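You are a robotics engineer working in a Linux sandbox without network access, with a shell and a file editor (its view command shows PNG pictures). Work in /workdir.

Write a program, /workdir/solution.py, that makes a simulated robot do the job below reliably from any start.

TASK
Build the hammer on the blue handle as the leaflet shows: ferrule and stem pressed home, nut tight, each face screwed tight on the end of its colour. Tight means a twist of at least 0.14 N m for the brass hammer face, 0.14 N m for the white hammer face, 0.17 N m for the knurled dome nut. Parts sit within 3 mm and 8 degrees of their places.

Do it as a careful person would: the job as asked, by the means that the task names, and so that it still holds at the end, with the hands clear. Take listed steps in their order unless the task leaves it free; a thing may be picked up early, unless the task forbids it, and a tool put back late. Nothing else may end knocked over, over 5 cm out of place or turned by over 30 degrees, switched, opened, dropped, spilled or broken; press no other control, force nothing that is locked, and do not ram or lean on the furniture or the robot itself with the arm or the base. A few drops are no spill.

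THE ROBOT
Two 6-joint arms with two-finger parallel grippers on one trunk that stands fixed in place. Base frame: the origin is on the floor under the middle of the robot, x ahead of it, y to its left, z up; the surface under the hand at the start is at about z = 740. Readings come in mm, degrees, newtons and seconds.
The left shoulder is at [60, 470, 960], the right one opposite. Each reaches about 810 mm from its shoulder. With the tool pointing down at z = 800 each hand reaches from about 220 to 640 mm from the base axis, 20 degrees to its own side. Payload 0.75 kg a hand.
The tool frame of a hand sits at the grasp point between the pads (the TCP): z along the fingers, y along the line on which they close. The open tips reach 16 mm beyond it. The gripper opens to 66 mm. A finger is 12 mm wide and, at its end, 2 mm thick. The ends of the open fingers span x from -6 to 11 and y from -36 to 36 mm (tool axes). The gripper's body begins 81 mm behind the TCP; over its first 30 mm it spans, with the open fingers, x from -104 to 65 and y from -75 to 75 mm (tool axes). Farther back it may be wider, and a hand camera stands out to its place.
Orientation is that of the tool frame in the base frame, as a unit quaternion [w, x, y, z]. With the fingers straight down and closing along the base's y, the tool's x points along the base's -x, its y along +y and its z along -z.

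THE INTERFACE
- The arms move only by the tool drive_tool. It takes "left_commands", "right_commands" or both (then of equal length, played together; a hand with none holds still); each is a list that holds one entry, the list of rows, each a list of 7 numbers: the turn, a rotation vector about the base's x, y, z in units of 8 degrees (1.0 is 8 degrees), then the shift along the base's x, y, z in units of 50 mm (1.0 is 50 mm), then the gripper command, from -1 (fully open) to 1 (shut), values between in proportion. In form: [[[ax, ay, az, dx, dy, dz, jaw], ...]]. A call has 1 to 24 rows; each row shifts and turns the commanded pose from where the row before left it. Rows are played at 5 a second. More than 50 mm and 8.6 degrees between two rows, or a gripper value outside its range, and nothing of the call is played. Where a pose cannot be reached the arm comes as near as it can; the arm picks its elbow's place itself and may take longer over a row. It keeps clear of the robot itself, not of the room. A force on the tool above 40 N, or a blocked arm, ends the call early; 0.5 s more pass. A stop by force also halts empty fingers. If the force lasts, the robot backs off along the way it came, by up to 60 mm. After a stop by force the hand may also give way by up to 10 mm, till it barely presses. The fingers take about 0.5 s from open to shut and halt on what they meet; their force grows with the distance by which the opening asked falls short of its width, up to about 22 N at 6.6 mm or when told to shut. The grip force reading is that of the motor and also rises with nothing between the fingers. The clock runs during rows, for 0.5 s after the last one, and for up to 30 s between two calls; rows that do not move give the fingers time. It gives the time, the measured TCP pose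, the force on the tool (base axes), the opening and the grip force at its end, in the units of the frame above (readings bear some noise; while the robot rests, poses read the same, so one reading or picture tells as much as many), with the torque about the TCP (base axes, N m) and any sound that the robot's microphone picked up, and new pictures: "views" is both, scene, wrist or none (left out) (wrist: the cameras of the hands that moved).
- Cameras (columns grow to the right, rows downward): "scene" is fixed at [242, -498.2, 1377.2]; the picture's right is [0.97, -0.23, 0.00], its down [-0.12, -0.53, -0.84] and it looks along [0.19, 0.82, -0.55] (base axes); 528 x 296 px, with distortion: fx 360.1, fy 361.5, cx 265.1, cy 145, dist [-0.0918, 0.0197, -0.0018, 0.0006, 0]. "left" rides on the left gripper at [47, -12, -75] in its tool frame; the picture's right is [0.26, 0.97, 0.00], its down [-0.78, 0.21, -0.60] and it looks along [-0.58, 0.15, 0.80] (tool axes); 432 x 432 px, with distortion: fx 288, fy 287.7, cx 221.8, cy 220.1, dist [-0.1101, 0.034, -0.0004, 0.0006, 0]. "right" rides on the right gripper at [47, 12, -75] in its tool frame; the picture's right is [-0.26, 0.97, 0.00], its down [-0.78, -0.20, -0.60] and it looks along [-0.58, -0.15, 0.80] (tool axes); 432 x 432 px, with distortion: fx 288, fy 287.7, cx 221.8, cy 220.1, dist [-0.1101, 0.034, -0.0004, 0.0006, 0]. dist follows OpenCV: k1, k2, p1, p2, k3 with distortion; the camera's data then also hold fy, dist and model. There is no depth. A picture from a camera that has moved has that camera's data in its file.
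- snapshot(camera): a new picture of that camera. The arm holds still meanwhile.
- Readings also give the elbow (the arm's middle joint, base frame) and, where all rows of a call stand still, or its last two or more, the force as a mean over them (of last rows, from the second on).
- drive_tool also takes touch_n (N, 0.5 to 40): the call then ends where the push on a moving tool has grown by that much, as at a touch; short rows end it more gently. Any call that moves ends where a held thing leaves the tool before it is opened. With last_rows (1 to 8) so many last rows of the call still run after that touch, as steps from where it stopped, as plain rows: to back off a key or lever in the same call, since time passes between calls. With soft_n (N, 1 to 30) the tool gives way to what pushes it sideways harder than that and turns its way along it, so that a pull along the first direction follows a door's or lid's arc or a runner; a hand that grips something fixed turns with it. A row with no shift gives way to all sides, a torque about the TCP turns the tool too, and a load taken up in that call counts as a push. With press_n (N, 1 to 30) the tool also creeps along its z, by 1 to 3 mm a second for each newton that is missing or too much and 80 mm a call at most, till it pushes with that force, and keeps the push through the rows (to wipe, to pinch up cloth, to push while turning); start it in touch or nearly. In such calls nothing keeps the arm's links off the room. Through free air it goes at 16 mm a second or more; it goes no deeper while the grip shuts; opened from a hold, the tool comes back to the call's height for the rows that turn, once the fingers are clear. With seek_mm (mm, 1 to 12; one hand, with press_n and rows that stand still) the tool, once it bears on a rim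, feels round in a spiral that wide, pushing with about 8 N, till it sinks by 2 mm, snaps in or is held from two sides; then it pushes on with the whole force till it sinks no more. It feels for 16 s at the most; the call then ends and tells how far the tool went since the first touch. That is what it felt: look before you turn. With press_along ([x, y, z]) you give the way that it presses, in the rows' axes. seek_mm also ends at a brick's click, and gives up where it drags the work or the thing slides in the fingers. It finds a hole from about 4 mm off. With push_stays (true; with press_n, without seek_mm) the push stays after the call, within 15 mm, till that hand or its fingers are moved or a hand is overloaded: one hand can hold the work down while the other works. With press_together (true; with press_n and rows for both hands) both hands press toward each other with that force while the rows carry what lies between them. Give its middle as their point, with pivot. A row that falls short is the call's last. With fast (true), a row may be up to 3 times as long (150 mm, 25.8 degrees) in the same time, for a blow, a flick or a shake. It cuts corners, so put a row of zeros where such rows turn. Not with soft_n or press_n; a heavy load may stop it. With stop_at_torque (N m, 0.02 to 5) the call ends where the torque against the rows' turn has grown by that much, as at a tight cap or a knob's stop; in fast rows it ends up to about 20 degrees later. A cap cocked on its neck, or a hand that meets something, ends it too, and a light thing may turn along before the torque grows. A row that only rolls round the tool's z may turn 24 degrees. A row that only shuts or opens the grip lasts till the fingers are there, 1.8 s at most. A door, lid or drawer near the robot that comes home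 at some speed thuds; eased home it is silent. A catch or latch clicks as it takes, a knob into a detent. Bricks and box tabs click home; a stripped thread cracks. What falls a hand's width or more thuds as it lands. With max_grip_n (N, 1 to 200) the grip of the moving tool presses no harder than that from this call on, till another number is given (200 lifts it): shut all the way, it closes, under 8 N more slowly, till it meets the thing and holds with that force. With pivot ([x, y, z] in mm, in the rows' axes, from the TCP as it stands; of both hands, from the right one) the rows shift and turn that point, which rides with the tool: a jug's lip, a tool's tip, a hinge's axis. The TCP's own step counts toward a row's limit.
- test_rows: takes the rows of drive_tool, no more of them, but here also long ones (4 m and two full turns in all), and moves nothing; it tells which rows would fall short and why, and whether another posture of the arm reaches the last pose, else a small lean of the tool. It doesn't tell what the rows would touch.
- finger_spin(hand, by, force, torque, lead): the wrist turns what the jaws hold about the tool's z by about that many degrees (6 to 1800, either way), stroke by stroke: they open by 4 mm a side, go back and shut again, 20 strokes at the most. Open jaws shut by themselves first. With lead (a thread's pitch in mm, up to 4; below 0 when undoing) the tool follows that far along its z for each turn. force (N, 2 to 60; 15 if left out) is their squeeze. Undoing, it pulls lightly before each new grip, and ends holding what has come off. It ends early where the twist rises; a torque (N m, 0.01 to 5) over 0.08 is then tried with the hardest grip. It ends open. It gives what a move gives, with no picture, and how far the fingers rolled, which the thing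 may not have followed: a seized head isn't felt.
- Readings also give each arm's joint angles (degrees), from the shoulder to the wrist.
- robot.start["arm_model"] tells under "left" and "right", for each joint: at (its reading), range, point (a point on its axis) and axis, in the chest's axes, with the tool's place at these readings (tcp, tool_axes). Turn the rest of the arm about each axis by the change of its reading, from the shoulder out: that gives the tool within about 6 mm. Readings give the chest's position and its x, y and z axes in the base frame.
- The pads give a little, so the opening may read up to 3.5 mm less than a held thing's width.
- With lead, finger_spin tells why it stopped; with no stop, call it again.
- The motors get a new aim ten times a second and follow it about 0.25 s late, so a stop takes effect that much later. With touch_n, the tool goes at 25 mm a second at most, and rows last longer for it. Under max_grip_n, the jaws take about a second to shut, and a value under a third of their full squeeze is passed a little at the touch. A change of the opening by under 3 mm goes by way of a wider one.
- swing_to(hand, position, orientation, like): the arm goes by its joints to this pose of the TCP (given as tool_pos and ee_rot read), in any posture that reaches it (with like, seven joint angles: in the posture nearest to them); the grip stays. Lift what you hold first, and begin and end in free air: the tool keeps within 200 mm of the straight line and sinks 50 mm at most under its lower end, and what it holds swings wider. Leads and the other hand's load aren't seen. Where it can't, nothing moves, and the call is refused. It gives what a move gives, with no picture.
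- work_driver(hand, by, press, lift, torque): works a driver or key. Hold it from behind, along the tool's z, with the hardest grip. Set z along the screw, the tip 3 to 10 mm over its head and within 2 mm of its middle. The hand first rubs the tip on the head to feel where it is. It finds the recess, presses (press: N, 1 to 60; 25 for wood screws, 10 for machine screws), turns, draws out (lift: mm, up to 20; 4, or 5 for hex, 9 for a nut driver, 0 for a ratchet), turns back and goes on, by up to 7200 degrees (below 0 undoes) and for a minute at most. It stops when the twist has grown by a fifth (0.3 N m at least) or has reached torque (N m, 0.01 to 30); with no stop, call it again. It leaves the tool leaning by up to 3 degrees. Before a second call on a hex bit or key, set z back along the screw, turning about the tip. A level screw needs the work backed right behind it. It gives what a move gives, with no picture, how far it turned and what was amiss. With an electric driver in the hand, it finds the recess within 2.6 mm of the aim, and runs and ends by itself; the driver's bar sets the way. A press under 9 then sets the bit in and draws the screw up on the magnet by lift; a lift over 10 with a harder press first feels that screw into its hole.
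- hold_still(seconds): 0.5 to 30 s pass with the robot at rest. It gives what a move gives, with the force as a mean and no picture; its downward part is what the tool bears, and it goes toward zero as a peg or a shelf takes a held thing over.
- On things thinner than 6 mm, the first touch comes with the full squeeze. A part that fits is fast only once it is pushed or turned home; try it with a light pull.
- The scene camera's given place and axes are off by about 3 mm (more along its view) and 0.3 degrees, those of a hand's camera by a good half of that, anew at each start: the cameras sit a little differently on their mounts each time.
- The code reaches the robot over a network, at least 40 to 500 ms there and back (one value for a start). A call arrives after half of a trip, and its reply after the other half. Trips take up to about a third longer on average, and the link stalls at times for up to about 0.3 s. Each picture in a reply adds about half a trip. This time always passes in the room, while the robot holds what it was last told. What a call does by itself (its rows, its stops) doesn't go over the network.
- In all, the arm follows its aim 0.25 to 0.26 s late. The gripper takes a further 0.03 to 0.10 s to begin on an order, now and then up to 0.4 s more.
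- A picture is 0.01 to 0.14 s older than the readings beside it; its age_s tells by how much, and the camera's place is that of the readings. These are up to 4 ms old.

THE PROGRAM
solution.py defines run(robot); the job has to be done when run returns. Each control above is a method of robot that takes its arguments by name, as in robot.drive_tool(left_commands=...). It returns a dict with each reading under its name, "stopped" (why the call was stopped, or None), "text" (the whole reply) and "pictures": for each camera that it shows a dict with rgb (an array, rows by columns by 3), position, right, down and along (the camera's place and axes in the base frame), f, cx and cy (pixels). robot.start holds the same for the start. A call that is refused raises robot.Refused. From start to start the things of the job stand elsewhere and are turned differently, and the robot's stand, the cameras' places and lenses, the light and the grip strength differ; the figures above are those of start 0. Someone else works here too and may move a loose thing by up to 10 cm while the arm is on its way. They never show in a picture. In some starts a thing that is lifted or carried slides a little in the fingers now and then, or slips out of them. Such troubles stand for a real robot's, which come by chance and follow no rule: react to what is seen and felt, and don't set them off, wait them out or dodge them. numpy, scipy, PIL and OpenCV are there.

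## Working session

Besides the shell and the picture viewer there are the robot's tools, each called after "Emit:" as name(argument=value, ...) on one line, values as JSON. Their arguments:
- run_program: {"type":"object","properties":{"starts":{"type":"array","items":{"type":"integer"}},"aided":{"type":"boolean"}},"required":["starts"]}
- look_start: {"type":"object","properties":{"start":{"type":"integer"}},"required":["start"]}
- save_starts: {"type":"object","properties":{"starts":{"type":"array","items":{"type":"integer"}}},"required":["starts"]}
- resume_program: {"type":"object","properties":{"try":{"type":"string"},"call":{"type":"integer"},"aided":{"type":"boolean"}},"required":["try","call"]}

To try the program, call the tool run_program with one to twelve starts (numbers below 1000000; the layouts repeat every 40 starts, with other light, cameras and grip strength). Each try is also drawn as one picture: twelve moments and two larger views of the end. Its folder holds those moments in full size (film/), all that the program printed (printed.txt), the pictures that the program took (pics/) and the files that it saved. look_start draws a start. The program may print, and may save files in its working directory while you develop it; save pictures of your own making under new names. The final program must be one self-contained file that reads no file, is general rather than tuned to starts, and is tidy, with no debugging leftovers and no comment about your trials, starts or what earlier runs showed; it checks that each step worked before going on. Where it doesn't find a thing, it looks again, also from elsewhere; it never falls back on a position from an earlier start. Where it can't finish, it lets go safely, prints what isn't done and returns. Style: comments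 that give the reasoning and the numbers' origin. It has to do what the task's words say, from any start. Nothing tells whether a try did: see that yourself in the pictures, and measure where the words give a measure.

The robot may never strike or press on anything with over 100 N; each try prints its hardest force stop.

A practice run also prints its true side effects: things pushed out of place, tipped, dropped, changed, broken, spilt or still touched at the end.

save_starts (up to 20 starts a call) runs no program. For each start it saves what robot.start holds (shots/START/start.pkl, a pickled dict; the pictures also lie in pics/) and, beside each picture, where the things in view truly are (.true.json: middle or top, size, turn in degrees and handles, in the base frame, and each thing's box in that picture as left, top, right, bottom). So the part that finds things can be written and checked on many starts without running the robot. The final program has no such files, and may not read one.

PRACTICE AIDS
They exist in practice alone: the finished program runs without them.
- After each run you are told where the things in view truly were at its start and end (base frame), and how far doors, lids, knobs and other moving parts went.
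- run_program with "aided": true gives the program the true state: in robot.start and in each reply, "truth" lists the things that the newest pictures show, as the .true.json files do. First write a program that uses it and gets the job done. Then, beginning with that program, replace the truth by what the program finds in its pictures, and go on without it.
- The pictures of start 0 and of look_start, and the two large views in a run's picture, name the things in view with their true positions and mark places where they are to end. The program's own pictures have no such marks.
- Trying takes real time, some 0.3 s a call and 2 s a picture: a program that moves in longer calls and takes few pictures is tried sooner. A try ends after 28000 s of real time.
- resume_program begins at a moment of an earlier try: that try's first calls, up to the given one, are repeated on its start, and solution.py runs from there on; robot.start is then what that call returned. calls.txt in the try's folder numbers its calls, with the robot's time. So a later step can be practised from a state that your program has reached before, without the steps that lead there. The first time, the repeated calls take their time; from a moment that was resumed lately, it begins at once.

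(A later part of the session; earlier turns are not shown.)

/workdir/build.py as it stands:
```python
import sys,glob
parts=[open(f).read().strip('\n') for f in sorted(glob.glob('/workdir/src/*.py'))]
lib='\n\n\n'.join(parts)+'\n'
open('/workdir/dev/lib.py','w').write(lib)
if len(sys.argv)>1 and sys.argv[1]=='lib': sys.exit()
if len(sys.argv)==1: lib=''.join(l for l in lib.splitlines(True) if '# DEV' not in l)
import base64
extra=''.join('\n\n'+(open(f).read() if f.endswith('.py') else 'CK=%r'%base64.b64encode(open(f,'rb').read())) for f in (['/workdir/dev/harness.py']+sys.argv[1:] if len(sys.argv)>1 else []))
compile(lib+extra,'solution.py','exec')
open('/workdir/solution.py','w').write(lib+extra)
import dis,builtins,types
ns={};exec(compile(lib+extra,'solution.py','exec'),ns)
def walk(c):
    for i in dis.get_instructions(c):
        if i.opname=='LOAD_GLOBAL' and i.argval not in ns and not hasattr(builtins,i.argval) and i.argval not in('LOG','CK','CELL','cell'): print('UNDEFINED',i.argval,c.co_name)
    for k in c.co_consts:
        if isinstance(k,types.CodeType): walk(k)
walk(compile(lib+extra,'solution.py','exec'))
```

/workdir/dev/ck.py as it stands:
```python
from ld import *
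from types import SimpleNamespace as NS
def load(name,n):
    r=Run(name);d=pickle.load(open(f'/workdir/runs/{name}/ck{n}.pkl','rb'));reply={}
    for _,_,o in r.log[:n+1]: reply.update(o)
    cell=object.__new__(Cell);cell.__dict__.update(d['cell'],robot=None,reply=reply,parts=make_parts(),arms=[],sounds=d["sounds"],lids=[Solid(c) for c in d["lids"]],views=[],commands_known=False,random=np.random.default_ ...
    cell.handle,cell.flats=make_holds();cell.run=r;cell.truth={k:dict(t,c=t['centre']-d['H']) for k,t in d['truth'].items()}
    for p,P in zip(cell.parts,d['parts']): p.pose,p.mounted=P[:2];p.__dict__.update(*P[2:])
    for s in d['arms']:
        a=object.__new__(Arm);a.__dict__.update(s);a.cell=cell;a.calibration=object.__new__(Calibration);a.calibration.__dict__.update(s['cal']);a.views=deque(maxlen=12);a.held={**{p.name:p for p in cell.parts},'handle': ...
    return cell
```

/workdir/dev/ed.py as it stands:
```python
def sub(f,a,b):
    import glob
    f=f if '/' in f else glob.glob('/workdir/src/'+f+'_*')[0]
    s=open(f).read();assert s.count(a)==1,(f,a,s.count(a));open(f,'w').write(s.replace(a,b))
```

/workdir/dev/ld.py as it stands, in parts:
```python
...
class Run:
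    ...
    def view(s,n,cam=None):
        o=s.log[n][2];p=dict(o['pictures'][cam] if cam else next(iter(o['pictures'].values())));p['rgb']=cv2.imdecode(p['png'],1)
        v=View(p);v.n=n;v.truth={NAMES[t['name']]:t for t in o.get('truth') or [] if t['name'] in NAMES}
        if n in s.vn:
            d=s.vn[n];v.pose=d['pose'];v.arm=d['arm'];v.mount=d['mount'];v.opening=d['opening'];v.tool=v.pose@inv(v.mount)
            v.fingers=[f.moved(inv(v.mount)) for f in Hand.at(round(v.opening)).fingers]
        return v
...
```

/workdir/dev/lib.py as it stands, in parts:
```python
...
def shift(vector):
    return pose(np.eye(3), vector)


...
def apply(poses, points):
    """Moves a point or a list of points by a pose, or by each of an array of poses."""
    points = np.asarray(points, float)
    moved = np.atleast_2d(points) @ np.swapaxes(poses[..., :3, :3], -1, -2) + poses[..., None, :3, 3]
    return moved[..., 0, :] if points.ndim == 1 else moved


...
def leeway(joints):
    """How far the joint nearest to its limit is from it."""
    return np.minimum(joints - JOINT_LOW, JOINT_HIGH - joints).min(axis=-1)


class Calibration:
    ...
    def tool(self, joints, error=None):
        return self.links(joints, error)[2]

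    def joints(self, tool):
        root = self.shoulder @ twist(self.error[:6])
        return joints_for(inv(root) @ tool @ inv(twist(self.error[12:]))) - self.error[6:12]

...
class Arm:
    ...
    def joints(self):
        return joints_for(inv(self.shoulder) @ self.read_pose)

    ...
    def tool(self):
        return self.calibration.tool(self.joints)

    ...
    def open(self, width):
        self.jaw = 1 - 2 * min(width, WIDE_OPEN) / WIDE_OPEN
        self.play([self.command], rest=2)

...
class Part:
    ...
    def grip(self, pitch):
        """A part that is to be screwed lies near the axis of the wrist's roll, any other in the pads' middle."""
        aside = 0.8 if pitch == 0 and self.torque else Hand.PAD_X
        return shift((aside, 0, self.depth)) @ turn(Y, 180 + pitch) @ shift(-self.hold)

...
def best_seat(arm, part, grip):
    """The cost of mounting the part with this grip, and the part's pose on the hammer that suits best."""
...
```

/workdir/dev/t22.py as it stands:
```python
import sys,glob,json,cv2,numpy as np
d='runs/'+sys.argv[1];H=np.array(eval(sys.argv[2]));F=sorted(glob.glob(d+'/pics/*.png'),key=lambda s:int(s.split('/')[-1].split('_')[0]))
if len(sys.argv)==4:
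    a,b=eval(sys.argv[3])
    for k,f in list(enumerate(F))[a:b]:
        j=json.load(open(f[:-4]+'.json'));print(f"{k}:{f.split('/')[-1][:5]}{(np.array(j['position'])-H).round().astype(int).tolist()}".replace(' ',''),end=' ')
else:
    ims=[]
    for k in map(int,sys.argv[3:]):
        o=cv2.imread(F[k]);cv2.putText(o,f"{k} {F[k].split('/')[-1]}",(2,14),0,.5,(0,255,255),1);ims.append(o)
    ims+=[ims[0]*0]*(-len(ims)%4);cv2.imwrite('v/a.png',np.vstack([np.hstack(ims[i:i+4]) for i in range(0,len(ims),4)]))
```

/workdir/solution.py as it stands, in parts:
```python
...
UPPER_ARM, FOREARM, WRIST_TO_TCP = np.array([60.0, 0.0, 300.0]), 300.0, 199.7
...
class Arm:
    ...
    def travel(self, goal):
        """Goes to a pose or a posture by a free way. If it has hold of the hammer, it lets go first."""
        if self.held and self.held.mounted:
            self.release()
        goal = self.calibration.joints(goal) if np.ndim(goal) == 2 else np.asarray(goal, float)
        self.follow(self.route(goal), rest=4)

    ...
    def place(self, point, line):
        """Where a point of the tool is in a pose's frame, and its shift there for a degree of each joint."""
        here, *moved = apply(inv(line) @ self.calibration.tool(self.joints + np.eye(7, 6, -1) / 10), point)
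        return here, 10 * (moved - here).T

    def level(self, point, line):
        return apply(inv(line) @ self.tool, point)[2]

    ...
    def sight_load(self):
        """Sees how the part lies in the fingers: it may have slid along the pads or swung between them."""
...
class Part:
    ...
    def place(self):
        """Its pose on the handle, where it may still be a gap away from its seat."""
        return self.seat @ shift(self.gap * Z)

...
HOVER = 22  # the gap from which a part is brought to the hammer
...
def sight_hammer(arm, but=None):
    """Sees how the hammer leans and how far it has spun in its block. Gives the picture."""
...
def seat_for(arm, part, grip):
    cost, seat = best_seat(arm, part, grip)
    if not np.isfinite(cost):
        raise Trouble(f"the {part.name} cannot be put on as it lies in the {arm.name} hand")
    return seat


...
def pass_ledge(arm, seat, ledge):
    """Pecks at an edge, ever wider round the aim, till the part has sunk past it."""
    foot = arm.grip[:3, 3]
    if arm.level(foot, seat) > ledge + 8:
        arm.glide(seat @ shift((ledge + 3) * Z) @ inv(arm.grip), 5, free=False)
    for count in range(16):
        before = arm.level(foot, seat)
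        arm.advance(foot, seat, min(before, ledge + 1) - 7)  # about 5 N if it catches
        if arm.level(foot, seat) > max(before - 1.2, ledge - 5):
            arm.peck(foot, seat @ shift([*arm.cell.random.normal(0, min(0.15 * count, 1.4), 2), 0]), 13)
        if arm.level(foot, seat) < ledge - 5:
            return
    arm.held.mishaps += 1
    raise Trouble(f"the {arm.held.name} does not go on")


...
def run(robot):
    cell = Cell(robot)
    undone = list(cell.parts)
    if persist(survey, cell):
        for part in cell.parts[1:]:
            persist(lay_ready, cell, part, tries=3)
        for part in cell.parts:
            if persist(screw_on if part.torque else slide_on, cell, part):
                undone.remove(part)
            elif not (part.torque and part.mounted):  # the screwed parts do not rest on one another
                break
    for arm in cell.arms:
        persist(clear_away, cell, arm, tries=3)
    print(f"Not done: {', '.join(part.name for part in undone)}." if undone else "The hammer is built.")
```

```bash
cd /workdir; cat src/k_*.py
```

```text
# ------------------------------------------------------------------------------------ screwing
# The handle spins freely in its block, so one hand steadies the hammer while the other turns.

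FULL_ROLL = 160
# Fingers that slip round a part which is home walk off it within some 100 degrees.
SHORT_ROLL = 35


def spin_posture(arm, part):
    """The posture with the wrist's axis through the part, and its lean: as much as the arm's reach calls for."""
    place = arm.cell.hammer @ part.place
    point, axis, leans = apply(place, part.hold), place[:3, 2], np.arange(0, 25, 0.5)
    hinge = unit(np.cross(axis, arm.calibration.shoulder[:3, 3] - point))
    tools = shift(point) @ turn(hinge, leans) @ frame(0 * Z, -axis) @ shift(-part.depth * Z)
    postures = arm.calibration.joints(tools @ twist(arm.calibration.error[12:])) * (1, 1, 1, 1, 1, 0)
    # With the elbow straighter than this, the scatter of its aim grows to several millimetres of height.
    first = np.argmax((leeway(postures) > 0) & (postures[:, 2] > 36))
    return postures[first], leans[first]


def steady(arm, hold, part):
    """Takes hold of the hammer, clear of the room that the other hand sweeps as it turns the part."""
    cell, opening = arm.cell, hold.width + 24
    if arm.held is hold:
        return
    if not arm.other.held:
        cell.park(arm.other)
    work = arm.other.calibration.tool(spin_posture(arm.other, part)[0])
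    room = [Solid.cylinder(*size).moved(work) for size in ((55, (-70, -5)), (85, (-92, -68)), (118, (-170, -92)))]
    tools = cell.hammer @ hold.seat @ inv(hold.grips)
    costs = arm.awkwardness(np.array([tools @ shift(-back * Z) for back in (hold.approach, 30, 0)]),
                            cell.surroundings() + arm.other.solids() + room, opening)
    if not np.isfinite(costs.min()):
        raise Trouble(f"the {arm.name} hand cannot get at the {hold.name}")
    arm.travel(tools[costs.argmin()] @ shift(-hold.approach * Z))
    arm.open(opening)
    sight_hammer(arm)
    # Fingers that shut on the flats a little askew bring the head back in line with the arms.
    hold.pose = cell.hammer @ turn(Z, -untwist(cell.hammer)[5].clip(-10, 10)) @ hold.seat
    take(arm, hold, hold.pose @ inv(hold.grips[costs.argmin()]))
    cell.hammer = hold.pose @ inv(hold.seat)


def inspect_load(arm):
    """Has the other hand see from the side how the part leans in the fingers."""
    part, start = arm.held, arm.tool @ arm.grip
    hand = [solid.moved(arm.tool) for solid in Hand.at(round(arm.opening)).solids]
    pivot = arm.tool @ shift(apply(arm.grip, part.hold))
    go_to_look(arm.other, [pivot[:3, 3]], (150, 190), (0, 75), lambda view: view.sees(apply(start, part.skin), hand).mean()
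               * (1 - unit(apply(inv(start), view.eye))[2] ** 2) ** 2 / norm(view.eye - pivot[:3, 3]))
    view = copy(arm.other.look())
    view.screens = hand + arm.cell.hammer_solids()
    poses, offsets = pivot @ turn(Y, SWINGS) @ inv(pivot) @ start, grid(*[np.arange(-8, 8.1, 0.7)] * 2, [0]) @ view.pose[:3, :3].T
    fit = max((Fit(part.shape, start, [view], spread(4, (2, 8, 2)), (4, 3, 2, 2), pivot, first=first)
               for first in [start, *peaks(scan(part.shape, poses, offsets, [view]), poses, offsets, 6)]),
              key=lambda fit: fit.support - 0.004 * norm(fit.move[3:]))
    # With little of the bench in view that camera's aim is 2 degrees off, so only a clear lean counts, and no shift.
    if fit.support > 0.55 and fit.count > 25 and abs(fit.move[4]) > 4:
        arm.grip = inv(arm.tool) @ pivot @ turn(Y, fit.move[4]) @ inv(pivot) @ start
    return fit  # DEV


def first_turn(arm, seat):
    """Turns the part about its own axis as far as the arm can: by the wrist alone, unless the hand leans."""
    if pitch_of(arm.grip) < 9:
        arm.roll(FULL_ROLL - arm.command[5])
    else:
        postures = arm.calibration.joints(seat @ turn(Z, -np.arange(0, 200, 5)) @ inv(seat) @ arm.tool)
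        slack = leeway(postures)
        arm.follow(postures[np.cumprod(slack > min(slack[0], 0) - 2) > 0], free=False)


def holds_on(arm, seat):
    """Pulls lightly at the part. The steadying hand yields, so what tells is the distance between the hands."""
    foot, command = arm.grip[:3, 3], arm.command
    before = norm(apply(inv(arm.other.tool) @ arm.tool, foot))
    arm.advance(foot, seat, arm.level(foot, seat) + 9)
    if norm(apply(inv(arm.other.tool) @ arm.tool, foot)) > before + 3:
        return False
    arm.play(np.linspace(arm.command, command, 4)[1:], rest=2)
    arm.push(foot, seat, 0)
    return True


def start_thread(arm):
    """Sets the part on the plain tip of its thread and turns it, till a light pull no longer takes it off."""
    cell, part = arm.cell, arm.held
    for count in range(3):
        seat = bring(arm) @ shift([*cell.random.normal(0, 0.4 * count, 2), 0])
        foot, start = arm.grip[:3, 3], arm.joints[5]
        arm.advance(foot, seat, part.ledges[0] - 5)
        for _ in range(3):
            if arm.level(foot, seat) > part.ledges[0] - 1:
                arm.peck(foot, seat, 8)
        arm.push(foot, seat, 2.5)
        part.mounted, part.gap = True, part.thread
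        first_turn(arm, seat)
        part.gap -= part.lead * (arm.joints[5] - start) / 360
        if holds_on(arm, seat):
            part.mishaps = 0
            return
        part.mounted = False
        arm.glide(seat @ shift(15 * Z) @ inv(seat) @ arm.tool)
    part.mishaps += 1
    raise Trouble(f"the {part.name} does not take on its thread")


def regrip(arm, part, roll, aside, idle=None):
    """Lets go of the part, rolls the wrist back to that angle, and grips it again where it is seen.

    To the list idle it adds what the torque reads while the wrist rolls forward with nothing in the hand.
    """
    cell, tips, level = arm.cell, np.array([aside, 0, Hand.TIP]), max(part.gap + 3, 4.5)
    clear = 12 if part.shape is NUT else level  # round the nut, the fingertips pass over the head
    posture = np.r_[spin_posture(arm, part)[0][:5], roll]
    if arm.held is part:
        arm.open(part.width + 14)
        arm.settle(Hand.TIP * Z, cell.hammer @ part.seat @ shift(clear * Z), 3, 3)
        arm.roll(roll - arm.command[5])
    else:
        arm.travel(arm.calibration.tool(posture) @ shift(-part.approach * Z))
        arm.open(part.width + 14)
        sight_hammer(arm)
        arm.held, posture = part, np.r_[spin_posture(arm, part)[0][:5], roll]
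    tool = arm.calibration.tool(posture)
    if angle(tool[:3, 2], arm.tool[:3, 2]) > 2.5 or norm(tool[:3, 3] - arm.tool[:3, 3]) > 20:
        arm.glide(tool @ shift((part.gap - clear) * Z), 5)
    for _ in range(0 if idle is None or len(idle) > 5 else 3):
        arm.roll(4, rest=0)
        idle.append(arm.resistance)
    sight_hammer(arm)
    arm.settle(tips, cell.hammer @ part.seat @ shift(level * Z), 1.2, 1.5)
    arm.open(0)
    if abs(arm.opening - part.width) > 4:
        raise Trouble(f"the {arm.name} hand shut to {arm.opening:.0f} mm on the {part.name}")


def run_down(arm, nut):
    """Turns the nut till it clamps the head. The stem then creeps round in the handle, and the head shows it."""
    cell, closed = arm.cell, 0
    for _ in range(60):
        # A hand that leans rides up and down on the nut as it rolls, which also calls for short strokes.
        reach = SHORT_ROLL if nut.gap < 1.5 else 45 if spin_posture(arm, nut)[1] > 7 else FULL_ROLL
        before = cell.hammer
        regrip(arm, nut, -reach, 1.5)
        nut.gap = (nut.gap + sight_gap(cell, nut, arm.views[-1], np.arange(-2, 10, 0.7))[0]) / 2
        closed += nut.gap < 0.6
        if closed > 6 or closed > 1 and untwist(inv(before) @ cell.hammer)[5] < -3:
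            return
        try:
            arm.roll(2 * reach)
        except Stopped:
            if nut.gap < 1.8:
                return
        nut.gap = max(nut.gap - nut.lead * reach / 180, 0)
    raise Trouble("the nut does not come down")


def square_up(arm, nut):
    """Spins the whole hammer by its nut till the head lies across the board, where both hands can get at it."""
    for _ in range(6):
        yaw = untwist(arm.cell.hammer)[5].clip(-2 * SHORT_ROLL, 2 * SHORT_ROLL)
        if abs(yaw) < 10:
            break
        if arm.other.held:
            arm.other.release()
        regrip(arm, nut, -yaw / 2, 1.5)
        arm.roll(yaw)
        arm.cell.hammer = arm.cell.hammer @ turn(Z, -yaw)
        sight_hammer(arm)


def tighten(arm, part):
    """Turns the part in small steps while it feels the torque. Tells whether the part has proved tight."""
    reach = SHORT_ROLL if part.shape is NUT else FULL_ROLL
    idle, peaks = [], []
    for _ in range(14):
        step, slow_steps, peak = 4, 8 * (part.gap < 0.5 or any(np.array(peaks[-1:]) > 1)), 0.0
        regrip(arm, part, -reach, 2.0, idle)
        while arm.command[5] + step < reach + 5 and peak < 2 * part.torque and (slow_steps or peak < part.torque):
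            try:
                arm.roll(step, rest=0)
            except Stopped:
                break
            part.gap = max(part.gap - part.lead * step / 360, 0)
            torque = arm.resistance - np.percentile(idle, 70)
            # Once the part is home the torque grows by 0.01 N m a degree, till the fingers slip near 0.3 N m.
            slow_steps = 7 if torque >= part.torque > peak else max(slow_steps - 1, 0)
            step, peak = 4 if slow_steps else 18, max(peak, torque)
        peaks.append(peak / part.torque)
        # The thread's own friction is in the reading too, so the measure has to be passed well and repeatedly.
        if any(len(peaks) >= times and min(peaks[-times:]) >= factor for times, factor in ((2, 1.9), (3, 1.5), (5, 1.15))):
            return True
    return False


def screw_on(cell, part):
    """Screws the part on till it is felt to be tight and seen to be home."""
    is_nut, arm = part.shape is NUT, turner(cell, part)
    if part.mounted:
        is_home(cell, part)
    else:
        fetch(cell, part)
        cell.park(arm.other)
        arm.travel(seat_for(arm, part, arm.grip) @ shift((part.ledges[0] + HOVER) * Z) @ inv(arm.grip))
        if is_nut:  # its band is too short to keep it square between the pads
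            inspect_load(arm)
        steady(arm.other, cell.handle if is_nut else cell.flats, part)
        start_thread(arm)
    if is_nut:
        steady(arm.other, cell.handle, part)
        run_down(arm, part)
        square_up(arm, part)
        arm.release()
    steady(arm.other, cell.flats, part)
    tight = tighten(arm, part)
    if is_nut and not is_fast(cell):
        press_home(arm, Hand.TIP * Z, cell.hammer)
    arm.release()
    cell.park(arm.other)
    if not is_home(cell, part) or not tight:
        raise Trouble(f"the {part.name} is {part.gap:.1f} mm from its seat and {'feels' if tight else 'does not feel'} tight")
```

```bash
cd /workdir; cat > dev/t24.py <<'E'
import sys;sys.path.insert(0,'/workdir/dev')
from ck import *
import os
d='057_start81';cks=sorted(int(f.split('ck')[-1][:-4]) for f in glob.glob(f'runs/{d}/ck*.pkl'));c=load(d,cks[2]);p=c.parts[2];a=c.arms[0]
g0=p.grip(-20);g1=shift((-1.5,0,8))@p.grip(-3.4)
cost,seat=best_seat(a,p,g0);print([q.mounted for q in c.parts],cost,best_seat(a,p,g1)[0])
for g in (g0,g1):
  for h in (76,57,0):
    T=seat@shift(h*Z)@inv(g);q=a.calibration.joints(T);print(h,leeway(q).round(1),apply(a.calibration.tool(q),g[:3,3]))
E
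python3 dev/t24.py; python3 - <<'E'
import glob,json,numpy as np
F=sorted(glob.glob('/workdir/runs/061_start262476/pics/*.png'),key=lambda s:int(s.split('/')[-1].split('_')[0]))
N=[int(f.split('/')[-1].split('_')[0]) for f in F]
print(len(F))
for k in range(50,len(F)-1):
    if N[k+1]-N[k]>6 or N[k+1]-N[k]==1: print(k,F[k].split('/')[-1],json.load(open(F[k][:-4]+'.json'))['position'],N[k+1]-N[k])
E
```

```text
[True, True, False, False, False, False, False] 1.0150394994172263 inf
76 9.8 [  1.14   1.25 235.27]
57 10.3 [  1.09   1.21 216.27]
0 11.6 [  0.96   1.08 159.27]
76 -4.6 [-22.16  23.21 220.7 ]
57 -4.6 [-17.37  18.61 205.55]
0 -4.6 [ -4.31   6.05 156.92]
315
50 259_left.png [420.8, 161.2, 1094.8] 1
51 260_left.png [420.7, 161.3, 1094.8] 17
53 280_left.png [221.8, 21.8, 874.6] 16
185 665_right.png [414.8, -6.5, 951.6] 9
187 677_left.png [389.7, 98.6, 1068.3] 13
190 696_right.png [414.2, -6.9, 949.6] 10
192 708_left.png [387.6, 99.0, 1069.0] 12
292 985_right.png [513.0, -107.3, 875.8] 8
294 998_left.png [442.2, 234.6, 1043.2] 8
295 1006_right.png [419.0, -27.8, 902.1] 1
296 1007_right.png [419.0, -27.8, 902.2] 17
297 1024_right.png [426.6, -5.0, 905.4] 28
298 1052_right.png [425.5, -7.8, 899.2] 29
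299 1081_right.png [431.6, -0.7, 902.9] 21
300 1102_right.png [432.2, -0.5, 904.9] 20
302 1126_right.png [395.0, -216.1, 885.3] 10
305 1141_left.png [281.5, 152.3, 913.5] 10
307 1156_right.png [437.4, -15.4, 1037.0] 7
308 1163_left.png [469.2, 245.6, 929.9] 1
309 1164_left.png [469.2, 245.5, 929.9] 19
310 1183_left.png [466.5, 220.4, 929.1] 31
311 1214_left.png [470.1, 224.3, 924.3] 25
312 1239_left.png [461.9, 222.7, 917.5] 16
313 1255_left.png [462.8, 220.7, 918.0] 10
```

```bash
cd /workdir; cat src/h_*.py
```

```text
# ------------------------------------------------------------------------------------- finding

SURE, FAIR = 0.76, 0.6  # scores of a match: wrong parts stay below 0.7, and mostly below 0.6
BOARD_POINTS = grid(range(-125, 100, 25), range(-220, 221, 20), [0])


def floor_points(cell, spacing):
    """Where a loose part can lie: between the table's edge, the leaflet, the bottles and the cloths."""
    points = grid(np.arange(-180, 200, spacing), np.arange(-360, 370, spacing), [0])
    points[:, 2] = cell.height(points)
    return points[gaps(points + 10 * Z, [Leaflet.solid.moved(cell.leaflet), Bench.handle, *Bench.fixtures], 20) > 5]


def heading(azimuth, elevation):
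    return (turn(Z, azimuth) @ turn(Y, -np.asarray(elevation)))[..., :3, 0]


def viewpoints(arm, cameras):
    """The postures for those of the camera poses that the arm can take up well clear of everything."""
    postures = arm.calibration.joints(cameras.reshape(-1, 4, 4) @ inv(arm.mount))
    postures = postures[leeway(postures) > 3]
    solids = arm.cell.solids() + arm.other.solids() + [Bench.unseen for part in arm.cell.missing if part.shape is STEM]
    return postures[arm.clearance(postures, solids, WIDE_OPEN) >= Arm.TRAVEL_GAP] if len(postures) else postures


def calibrate(arm):
    """Looks at the bench from four postures that differ in every joint, so that the joints' errors come apart."""
    side = 1 if arm.name == "left" else -1
    for x, y, distance, elevation, azimuth, roll in ((-20, 90, 400, 75, 130, 0), (-20, 60, 350, 60, 150, 60),
                                                     (-30, 0, 380, 70, 100, -60), (-40, 130, 300, 88, 100, 100)):
        outward = heading(side * azimuth + np.array([-20, 0, 20]), elevation)
        cameras = frame((x, side * y, 0) + distance * outward, -outward)[:, None] @ turn(Z, np.arange(0, 360, 20))
        postures = viewpoints(arm, cameras)
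        if len(postures):
            arm.travel(postures[abs(postures[:, 5] - roll).argmin()])
            arm.snapshot()
    arm.find_mount(arm.views)
    for view in arm.views:
        arm.sight_bench(view)
    arm.cell.views += arm.views


def go_to_look(arm, targets, distances, elevations, worth):
    """Points the camera at one of the targets from where the picture is worth most, set against the way there."""
    cell, random, probe = arm.cell, arm.cell.random, copy(arm.views[-1])
    if not arm.other.held:
        cell.park(arm.other)
    probe.fingers, probe.screens = arm.fingers_in_view(WIDE_OPEN), cell.screens()

    def gain(posture):
        probe.pose = arm.calibration.tool(posture) @ arm.mount
        return worth(probe) / (3000 + sweep(posture, arm.joints))

    outward = heading(random.uniform(0, 360, 600), random.uniform(*elevations, 600))
    eyes = random.choice(targets, 600) + random.uniform(*distances, (600, 1)) * outward
    cameras = frame(eyes, -outward) @ turn(Z, random.uniform(0, 360, 600))
    arm.travel(max(viewpoints(arm, cameras), key=gain, default=cell.PARK[arm.name]))
    if arm.jaw > -1 and not arm.held:
        arm.open(WIDE_OPEN)


def look_round(arm):
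    """Takes three pictures of the places that have been seen least, those on and near the mat first."""
    cell = arm.cell
    points = floor_points(cell, 20) + 6 * Z
    for _ in range(3):
        wanted = 0.5 ** (sum(view.sees(points, cell.screens()) for view in cell.views) + Bench.mat.distance(points) / 70)
        go_to_look(arm, points, (280, 300), (60, 90),
                   lambda view: np.sum(wanted * view.sees(points) / norm(points - view.eye, axis=1) ** 3))
        cell.views.append(arm.look())


def look_closely(cell, spot):
    """Takes three pictures of the spot from nearby, each from another side."""
    arm, sides = min(cell.arms, key=lambda arm: norm(arm.calibration.shoulder[:3, 3] - spot)), [-Z]
    for _ in range(3):
        go_to_look(arm, [spot], (180, 260), (50, 85), lambda view: view.sees(spot + circle(20, 0, 12)[0]).mean()
                   * min(angle(view.eye - spot, np.array(sides)).min(), 45) / norm(view.eye - spot))
        cell.views.append(arm.look())
        sides.append(cell.views[-1].eye - spot)


def find_leaflet(cell):
    poses = [Leaflet.stood(155, yaw) for yaw in range(-6, 7, 2)]
    offsets = grid(range(-30, 60, 2), range(-40, 41, 3), [0])
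    start = peaks(scan(Leaflet, poses, offsets, cell.views), poses, offsets, 1)[0]
    fit = Fit(Leaflet, start, cell.views, spread((3, 5, 3), (0.5, 0.5, 2)), (4, 3, 2))
    if fit.support > 0.6:
        cell.leaflet = fit.pose


def roundness(view, points, radii=(10, 12.5, 15)):
    """How much of a ring of edges, of one of those radii, the picture shows round each point."""
    pixels, sizes, edges = view.project(points), np.outer(radii, view.focal[0] / apply(inv(view.pose), points)[:, 2]), []
    for a in np.radians(np.arange(0, 360, 22.5)):
        across = cv2.GaussianBlur(view.contours @ np.float32([np.cos(2 * a), np.sin(2 * a)]), (0, 0), 0.7).clip(0) ** 2
        u, v = np.rint(pixels + sizes[..., None] * (np.cos(a), np.sin(a))).clip(0, view.size - 1).astype(int).T
        edges.append(cv2.dilate(across, np.ones((3, 3)))[v, u].max(axis=1))
    return np.mean(edges, axis=0)


def glint(view, points):
    """How clear a narrow white highlight is at each point: bare steel has one, however it lies."""
    narrow = cv2.morphologyEx(view.rgb.min(axis=2), cv2.MORPH_TOPHAT, np.ones((7, 7)))
    u, v = np.rint(view.project(points)).astype(int).T
    return cv2.dilate(narrow, np.ones((5, 5)))[v, u].clip(0, 80)


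def likely_spots(cell, cue, count):
    """The free places where the pictures agree best on that cue."""
    points = (floor_points(cell, 3) + np.outer((7, 12, 17, 25, 33), Z)[:, None]).reshape(-1, 3)
    points = points[gaps(points, cell.screens() + cell.loose_solids() + cell.lids, 10) > 4]
    totals, counts = np.zeros((2, len(points)))
    for view in cell.views:
        seen = view.sees(points, cell.screens())
        totals[seen] += cue(view, points[seen])
        counts += seen
    scores = totals / (counts + 0.5)
    for _ in range(count):
        spot = points[scores.argmax()]
        scores[norm((points - spot)[:, :2], axis=1) < 20] = 0
        if gaps(spot, cell.loose_solids(), 10) > 4:
            yield spot


def views_of(cell, spot):
    """The nearest pictures that show the spot."""
    views = sorted((copy(view) for view in cell.views), key=lambda view: norm(view.eye - spot))
    for view in views:
        view.screens = [solid for solid in view.screens + cell.screens() if solid.hides(view.eye, spot, 70)]
    return [view for view in views if view.sees(spot[None])[0]][:6]


def shade(views, channel, points):
    """By how much a colour channel is higher at the points than on the board, which shares their light."""
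    steps = []
    for view in views:
        both = [view.project(some[view.sees(some)]) for some in (BOARD_POINTS, points)]
        if all(map(len, both)):
            steps += list(np.diff([np.percentile(sample(view.channels[channel], some[None]), 75) for some in both]))
    return np.median(steps or [0])


def miscolour(part, at, views):
    """By how much the colours speak against the part in that pose.

    Brass and copper are at least 0.3 redder than the board, steel and white no redder at all.
    White is at least 0.22 brighter than the board, steel at most 0.1.
    """
    if part.shape is HEAD:
        white, brass = (shade(views, REDDER, apply(at @ end, circle(11, -2, 16)[0])) for end in (WHITE_END, BRASS_END))
        return 0.15 * (white > brass)
    surface = apply(at, np.concatenate([circle(radius, z, int(radius) + 1)[0] for radius, z in part.shape.stations]))
    red, bright = (shade(views, channel, surface) - 0.15 for channel in (REDDER, BRIGHTER))
    if part.shape in (FERRULE, SLEEVE, BRASS_FACE):
        return max(-red, 0)
    return max(red, 0, {NUT: bright, WHITE_FACE: -bright}.get(part.shape, 0))


def attitudes(shape):
    """The ways it can be turned, about 20 degrees apart, in one group for each tilt."""
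    if shape is HEAD:
        return [turn(Z, np.arange(-90, 90, 15)) @ turn(Y, tilt) for tilt in (0, 90)]
    counts = {tilt: int(16 * np.sin(np.radians(tilt))) + 1 for tilt in np.linspace(0, 180, 9)}
    return [turn(Z, 360 * np.arange(count) / count) @ turn(Y, tilt) for tilt, count in counts.items()]


def best_of_scan(views, shape, poses, offsets):
    return peaks(scan(shape, poses, offsets, views[:5], 1.2), poses, offsets, 1)[0]


def guesses(cell, part, spot, views, thorough=False):
    """Rough poses in which the part could lie at the spot: the best for each tilt, or for every attitude."""
    steps, best = np.arange(-6, 7, 2), partial(best_of_scan, views)
    if part.shape is STEM:  # too long for coarse turns: first a piece of its shank, then the place along that
        shank = best(SHANK, shift(spot) @ np.concatenate(attitudes(SHANK)[:5]) @ shift(-15 * Z), grid(*[steps[1:-1]] * 3))
        shank = Fit(SHANK, shank, views, spread(3, 10), (4, 3, 2), shank @ shift(15 * Z)).pose
        slides = np.outer(np.arange(-80, 11, 1.5), shank[:3, 2])
        return [best(STEM, [shank], slides), best(STEM, [shank @ shift(30 * Z) @ turn(X, 180)], -slides),
                best(STEM, [shift([*spot[:2], cell.height(spot)])], grid(steps, steps, [0]))]
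    floors = cell.height(spot + circle(16, 0, 12)[0])  # at a step it may rest on either level or between them
    offsets = grid(steps, steps, np.arange(floors.min(), min(floors.max(), spot[2]) + 1, 2))
    groups = [shift(spot * (1, 1, 0)) @ poses @ shift(-part.middle) for poses in attitudes(part.shape)]
    return [best(part.shape, shift(-np.outer(apply(poses, part.skin)[..., 2].min(axis=1), Z)) @ poses, offsets)
            for poses in (np.concatenate(groups)[:, None] if thorough else groups)]


def unrest(cell, part, at):
    """By how many mm the part in that pose is sunk into something, or would have to tip till it bears on something."""
    points = apply(at, np.concatenate([solid.skin(2.5) for solid in part.solids]))
    room = gaps(points, cell.surroundings(cell.parts) + cell.hammer_solids(), 6)
    room = np.minimum(room, gaps(points, cell.loose_solids([part]), 6).clip(0))  # a neighbour may have been pushed aside
    sides = (points - apply(at, part.middle)) @ circle(1, 0, 8)[0].T > -3
    return max(-room.min(), *[room[side].min() for side in sides.T])


def bore_evidence(part, at, views):
    """From -1 to 1: whether the sides where the bore opens show a dark hole and the others show none."""
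    votes, sides = [0], [(-Z, 1), (Z, 1), (-X, -1), (X, -1)] if part.shape is HEAD else [(-Z, 1), (Z, -1)]
    for view, (outward, sign) in itertools.product(views, sides):
        side = at @ frame(part.middle + outward * part.shape.length / 2, outward)
        if unit(apply(inv(side), view.eye))[2] > 0.25:
            rings = view.project(apply(side, np.r_[circle(1.5, 0, 12)[0], circle(7.5, 0, 12)[0]]))
            hole, rim = np.median(sample(view.channels[BRIGHTER], rings.reshape(2, 12, 2)), axis=(1, 2))
            votes.append(sign * np.clip((rim - hole) / 0.2 - 1, -1, 1))
    return np.mean(votes)


def recognise(cell, part, spot, views, hunches=()):
    """How well the part explains what is at the spot (0.6 to 1 if it is that part), and its pose there."""
    def judged(start):
        fit = Fit(part.shape, start, views, spread(2, 12), (4, 3, 2, 2), start @ shift(part.middle))
        score = fit.support - 0.05 * max(unrest(cell, part, fit.pose) - 1.5, 0) - 0.12 * max(3 - len(views), 0)
        score -= 1.5 * max(0.2 - scan(part.shape, [fit.pose], np.zeros((1, 3)), views).max(), 0)  # mere clutter
        score += 0.05 * (part.shape is FERRULE)  # some of its outline is lost in the shade of its bore
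        if part.torque or part.shape is HEAD:
            score += 0.1 * bore_evidence(part, fit.pose, views) - 0.05
        return score - 1.5 * miscolour(part, fit.pose, views) if score > 0.2 else score, fit.pose

    if not views:
        return 0.0, shift(spot)
    best = max(map(judged, [*guesses(cell, part, spot, views), *hunches]), key=itemgetter(0))
    # A fit can catch on the edges of a highlight, above all on the nut's dome. So a fair one has all
    # other attitudes as its rivals, and is then searched round, either way up.
    if (hunches or part.shape is NUT) and 0.45 < best[0] < SURE + 0.06:
        best = max(best, *map(judged, guesses(cell, part, apply(best[1], part.middle), views, True)), key=itemgetter(0))
    nods, offsets = turn(grid((-5, 0, 5), (-5, 0, 5), [0])), grid(*[np.linspace(-4, 4, 7)] * 3)
    for flips in [turn(X, [0, 180])] * 2:
        if 0.2 < best[0] < SURE:
            around = best[1] @ shift(part.middle) @ nods @ flips[:, None] @ shift(-part.middle)
            best = max(best, *[judged(best_of_scan(views, part.shape, poses, offsets)) for poses in around], key=itemgetter(0))
    return best


def find_parts(cell):
    """Looks through the pictures for the missing parts. A doubtful match counts only after a closer look."""
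    def is_open(part, at):
        return part in cell.missing and gaps(apply(at, part.middle), cell.loose_solids(), 10) > 4

    def accept(matches, least):
        matches.sort(key=itemgetter(0), reverse=True)
        for score, at, part in matches:
            if score > least and is_open(part, at):
                either_way = part.shape in (FERRULE, HEAD)  # pictures do not tell their two ends apart
                part.pose = part.overturned(at) if either_way and at[2, 2] < 0 else at

    def match_far(part, spot, views):
        score, at = recognise(cell, part, spot, views)
        doubtful = part.shape is STEM and at[2, 2] < 0.9  # from afar, any straight edge can pass for a stem that lies
        return min(score, FAIR) if doubtful else score, at, part

    def match_near(part, at, count):
        spot = apply(at, part.middle)
        return (*recognise(cell, part, spot, views_of(cell, spot)[:count], [at]), part)

    far, near = [match_near(part, part.last_pose, 6) for part in cell.missing if part.last_pose is not None], []
    for cue in (roundness, glint):
        for spot in likely_spots(cell, cue, 16 if len(cell.missing) > 2 else 40):
            views = views_of(cell, spot)
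            far += [match_far(part, spot, views) for part in cell.missing if cue is roundness or part.shape is STEM]
            accept(far, SURE)
    for score, at, part in far:
        if score > 0.38 and is_open(part, at) and sum(match[2] is part for match in near) < 3:
            look_closely(cell, apply(at, part.middle))
            near.append(match_near(part, at, 5))
            accept(near, (SURE + FAIR) / 2)
    accept(near, FAIR)


def find_lids(cell):
    for spot in likely_spots(cell, partial(roundness, radii=[LID.radius]), 4):
        fit = Fit(LID, shift([*spot[:2], TABLE_Z]), views_of(cell, spot) or cell.views, spread((4, 4, 0.5), 0.5), (6, 4, 2))
        if fit.support > 0.48 and gaps(fit.pose[:3, 3], cell.lids + [Bench.board], 30) > 20:
            cell.lids.append(Solid.cylinder(LID.radius + 0.5, (TABLE_Z, TABLE_Z + LID.length), *fit.pose[:2, 3]))


def locate(cell, part):
    """Finds what is missing in new pictures, and keeps looking from elsewhere if this part is among it."""
    for count in range(3):
        if part in cell.missing or cell.missing and not count:
            del cell.views[:-14]
            for arm in cell.arms:
                look_round(arm)
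            find_parts(cell)
    if part in cell.missing:
        for other in cell.loose:  # it may have been taken for one of these
            cell.forget(other)
        part.mounted = all(other.mounted for other in cell.parts[:cell.parts.index(part)])  # or be on the hammer after all
        raise Trouble(f"the {part.name} is nowhere to be seen")


def still_there(cell, part, view):
    """Corrects the part's place by the picture. Tells whether it and its neighbours lie as they were thought to."""
    before, missing, view = apply(part.pose, part.middle), cell.missing, copy(view)
    screens = view.screens + cell.screens()
    for other in cell.loose:
        view.screens = screens + cell.loose_solids([other])
        fit = search_near(other.shape, other.pose, [view], spread((2.5, 2.5, 0.3), (0.5, 0.5, 3)),
                          shift(apply(other.pose, other.middle)))
        if fit.count > 50 and fit.support < (0.42 if other is part else 0.25):
            cell.forget(other)
        elif other is part:
            part.pose = fit.pose
    return cell.missing == missing and norm(apply(part.pose, part.middle) - before) < 4


def survey(cell):
    """Calibrates both arms and finds what lies about."""
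    for arm in cell.arms[::-1]:
        cell.park(arm)
    for arm in cell.arms[::-1]:
        cell.park(arm.other)
        calibrate(arm)
        find_leaflet(cell)
        look_round(arm)
        if len(arm.calibration.sightings) < 4:
            raise Trouble(f"the {arm.name} camera does not make out the bench")
    find_lids(cell)
    find_parts(cell)
```

```bash
cd /workdir; rm -f v/*; python3 dev/t22.py 061_start262476 "(0,0,754)" 53 54 184 185 186 187 188 190 191 192 193 194; grep -n "" runs/061_start262476/calls.txt | sed -n 225,250p | cut -d: -f2 | tr '\n' ';'
```

```text
225 471.2 s drive_tool;226 472.4 s drive_tool;227 473.4 s drive_tool;228 474.4 s drive_tool;229 475.4 s drive_tool;230 477.3 s drive_tool;231 478.9 s drive_tool;232 481.5 s drive_tool;233 483.4 s drive_tool;234 485.0 s drive_tool;235 486.8 s drive_tool;236 488.2 s drive_tool;237 490.4 s drive_tool;238 494.5 s drive_tool;239 496.3 s drive_tool;240 496.4 s snapshot;241 499.3 s drive_tool;242 505.0 s drive_tool;243 505.1 s snapshot;244 507.2 s drive_tool;245 508.2 s drive_tool;246 510.4 s drive_tool;247 511.5 s drive_tool;248 513.0 s drive_tool;249 515.1 s drive_tool;250 516.0 s swing_to;
```

View /workdir/v/a.png

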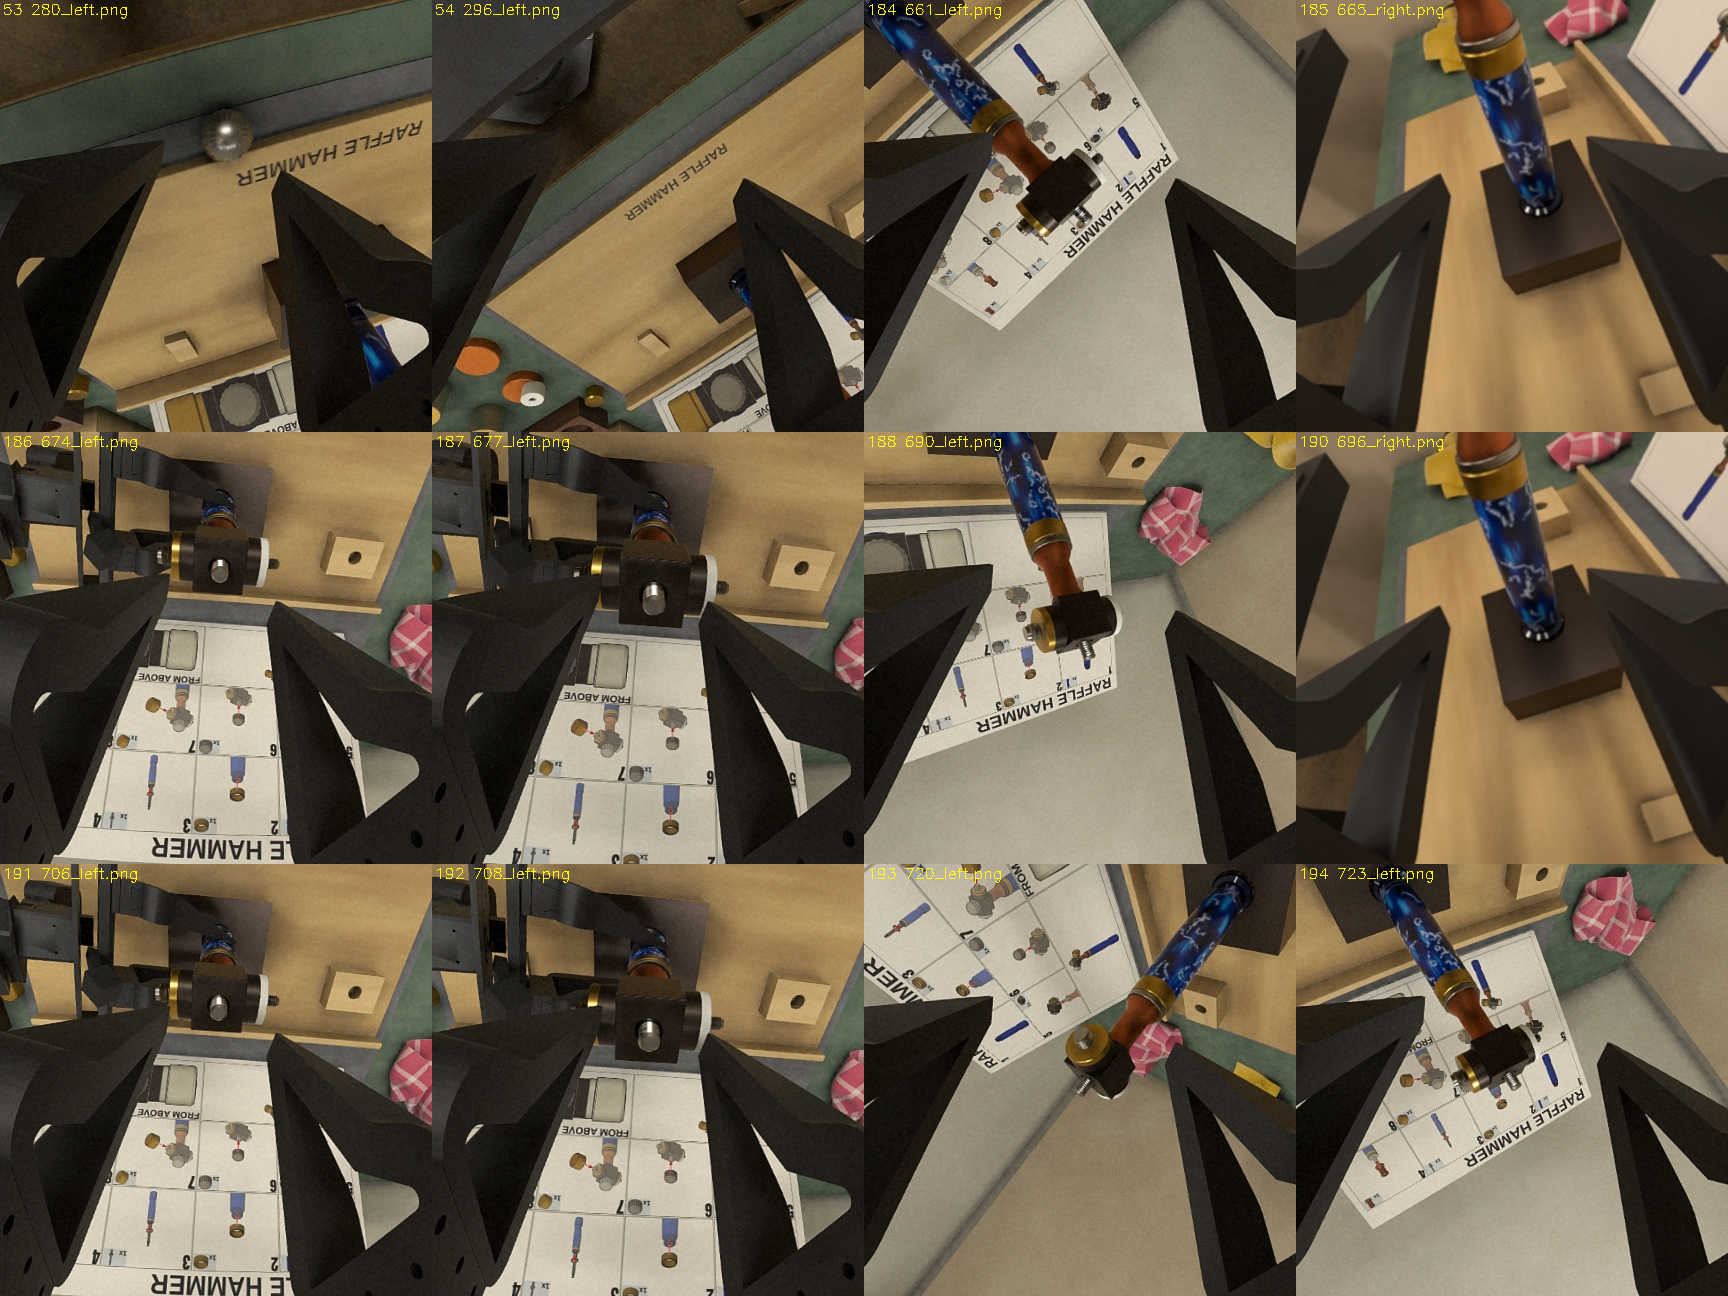

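```bash
cd /workdir; cat dev/ed.py; python3 - <<'E'
import sys;sys.path.insert(0,'/workdir/dev')
from ed import *
sub('j','''    cell, part = arm.cell, arm.held
    seat = inv(cell.hammer) @ seat_for(arm, part, arm.grip)
    arm.travel(cell.hammer @ seat @ shift((part.ledges[0] + HOVER) * Z) @ inv(arm.grip))
    arm.sight_load()
    sight_hammer(arm)
''','''    cell, part, wrist = arm.cell, arm.held, -WRIST_TO_TCP * Z
    for _ in range(3):
        planned, seat = arm.grip, inv(cell.hammer) @ seat_for(arm, part, arm.grip)
        arm.travel(cell.hammer @ seat @ shift((part.ledges[0] + HOVER) * Z) @ inv(arm.grip))
        arm.sight_load()
        # The plan allows for a swing of 3 degrees, which moves the wrist by 11 mm. More calls for a new plan.
        if norm(apply(planned @ inv(arm.grip), wrist) - wrist) < 12:
            break
    sight_hammer(arm)
''')
sub('j','''        if arm.level(foot, seat) < ledge - 5:
            return
''','''        if norm(arm.place(foot, seat)[0][:2]) > 14:  # from 16 mm aside it would sink just as well beside the hammer
            break
        if arm.level(foot, seat) < ledge - 5:
            return
''')
sub('l','''            elif not (part.torque and part.mounted):  # the screwed parts do not rest on one another
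                break
''','''            elif part.pose is None or not (part.torque and part.mounted):
                break  # the work goes on only past a part that is on its thread, but has not proved tight
''')
E
python3 build.py lib >/dev/null; python3 build.py; diff dev/final_v2.py solution.py; python3 -m pyflakes solution.py 2>/dev/null; python3 -c "import solution"; 
cat > dev/t25.py <<'E'
import sys;sys.path.insert(0,'/workdir/dev')
from ld import *
# how far does the wrist move between successive sightings of a load in logged runs?
w=-WRIST_TO_TCP*Z;rows=[]
for d in sorted(glob.glob('runs/05[3457]_*')):
    try: log,notes=pickle.load(open(d+'/log.pkl','rb'))
    except Exception: continue
    L=[n for n in notes if n['kind']=='load']
    if not rows: print(L[0].keys())
    for a,b in zip(L,L[1:]):
        pass
    for l in L:
        k=[x for x in l if x not in('kind','n','name','grip') and np.shape(l[x])==(4,4)]
        if k: rows.append((l['name'],norm(apply(l['grip']@inv(l[k[0]]),w)-w)))
for n in {r[0] for r in rows}:
    x=np.array([r[1] for r in rows if r[0]==n]);print(n,len(x),np.percentile(x,[50,90,99]),(x>12).mean())
E
timeout 100 python3 dev/t25.py | tail -12
```

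```text
def sub(f,a,b):
    import glob
    f=f if '/' in f else glob.glob('/workdir/src/'+f+'_*')[0]
    s=open(f).read();assert s.count(a)==1,(f,a,s.count(a));open(f,'w').write(s.replace(a,b))
1923,1926c1923,1930
<     cell, part = arm.cell, arm.held
<     seat = inv(cell.hammer) @ seat_for(arm, part, arm.grip)
<     arm.travel(cell.hammer @ seat @ shift((part.ledges[0] + HOVER) * Z) @ inv(arm.grip))
<     arm.sight_load()
---
>     cell, part, wrist = arm.cell, arm.held, -WRIST_TO_TCP * Z
>     for _ in range(3):
>         planned, seat = arm.grip, inv(cell.hammer) @ seat_for(arm, part, arm.grip)
>         arm.travel(cell.hammer @ seat @ shift((part.ledges[0] + HOVER) * Z) @ inv(arm.grip))
>         arm.sight_load()
>         # The plan allows for a swing of 3 degrees, which moves the wrist by 11 mm. More calls for a new plan.
>         if norm(apply(planned @ inv(arm.grip), wrist) - wrist) < 12:
>             break
1946a1951,1952
>         if norm(arm.place(foot, seat)[0][:2]) > 14:  # from 16 mm aside it would sink just as well beside the hammer
>             break
2288,2289c2294,2295
<             elif not (part.torque and part.mounted):  # the screwed parts do not rest on one another
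<                 break
---
>             elif part.pose is None or not (part.torque and part.mounted):
>                 break  # the work goes on only past a part that is on its thread, but has not proved tight
dict_keys(['name', 'grip', 'kind', 'n'])
dict_keys(['name', 'grip', 'kind', 'n'])
dict_keys(['name', 'grip', 'kind', 'n'])
dict_keys(['name', 'grip', 'kind', 'n'])
dict_keys(['name', 'grip', 'kind', 'n'])
dict_keys(['name', 'grip', 'kind', 'n'])
dict_keys(['name', 'grip', 'kind', 'n'])
dict_keys(['name', 'grip', 'kind', 'n'])
dict_keys(['name', 'grip', 'kind', 'n'])
dict_keys(['name', 'grip', 'kind', 'n'])
dict_keys(['name', 'grip', 'kind', 'n'])
dict_keys(['name', 'grip', 'kind', 'n'])
```

```bash
cd /workdir; cat > dev/t25.py <<'E'
import sys;sys.path.insert(0,'/workdir/dev')
from ck import *
from multiprocessing import Pool
w=-WRIST_TO_TCP*Z
def one(d):
    rows=[];name=d[5:];cks=sorted(int(f.split('ck')[-1][:-4]) for f in glob.glob(d+'/ck*.pkl'))
    try: c=load(name,cks[min(3,len(cks)-1)])
    except Exception as e: return rows
    r=c.run
    for l in [n for n in r.notes if n['kind']=='load']:
        try: v=r.view(l['n']+1)
        except Exception: continue
        a=next(a for a in c.arms if a.name==v.arm);reply={}
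        for _,_,o in r.log[:l['n']+2]: reply.update(o)
        p=next(p for p in c.parts if p.name==l['name']);c.reply=reply;a.held,a.grip=p,l['grip']
        foot=apply(inv(p.seat),(a.tool@a.grip)[:3,3])
        if norm(foot-(p.ledges[0]+HOVER)*Z)>20: continue
        v.pose=a.tool@a.mount;a.look=lambda:v;a.sight_load();aside=0
        if not p.torque:
            for _,_,o in r.log[l['n']+2:l['n']+50]:
                reply.update(o)
                if a.opening>p.widest+6: break
                f=apply(inv(p.seat),(a.tool@a.grip)[:3,3])
                if f[2]<p.ledges[0]+3: aside=max(aside,norm(f[:2]))
        rows.append((p.name,norm(apply(l['grip']@inv(a.grip),w)-w),aside,name))
    return rows
if __name__=='__main__':
    rows=sum(Pool(4).map(one,sorted(glob.glob('runs/05[3457]_*'))),[])
    for n in {r[0] for r in rows}:
        x=np.array([r[1:3] for r in rows if r[0]==n]);print(n,len(x),'wrist',np.percentile(x[:,0],[50,90,100]),(x[:,0]>12).sum(),'aside',np.percentile(x[:,1],[50,90,100]))
E
timeout 300 python3 dev/t25.py | tail -12
```

```text
nut 43 wrist [1.56 3.41 8.09] 0 aside [0. 0. 0.]
stem 37 wrist [ 0.59  3.16 50.85] 1 aside [ 2.97  4.7  22.3 ]
ferrule 52 wrist [ 1.19  6.18 23.17] 1 aside [  3.35  31.61 144.73]
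head 37 wrist [0.67 4.17 7.81] 0 aside [  2.5    3.9  133.34]
sleeve 35 wrist [ 0.64  9.74 28.96] 2 aside [2.45 3.01 4.65]
brass face 69 wrist [ 0.89  4.33 14.58] 2 aside [0. 0. 0.]
white face 33 wrist [1.32 2.83 6.43] 0 aside [0. 0. 0.]
```

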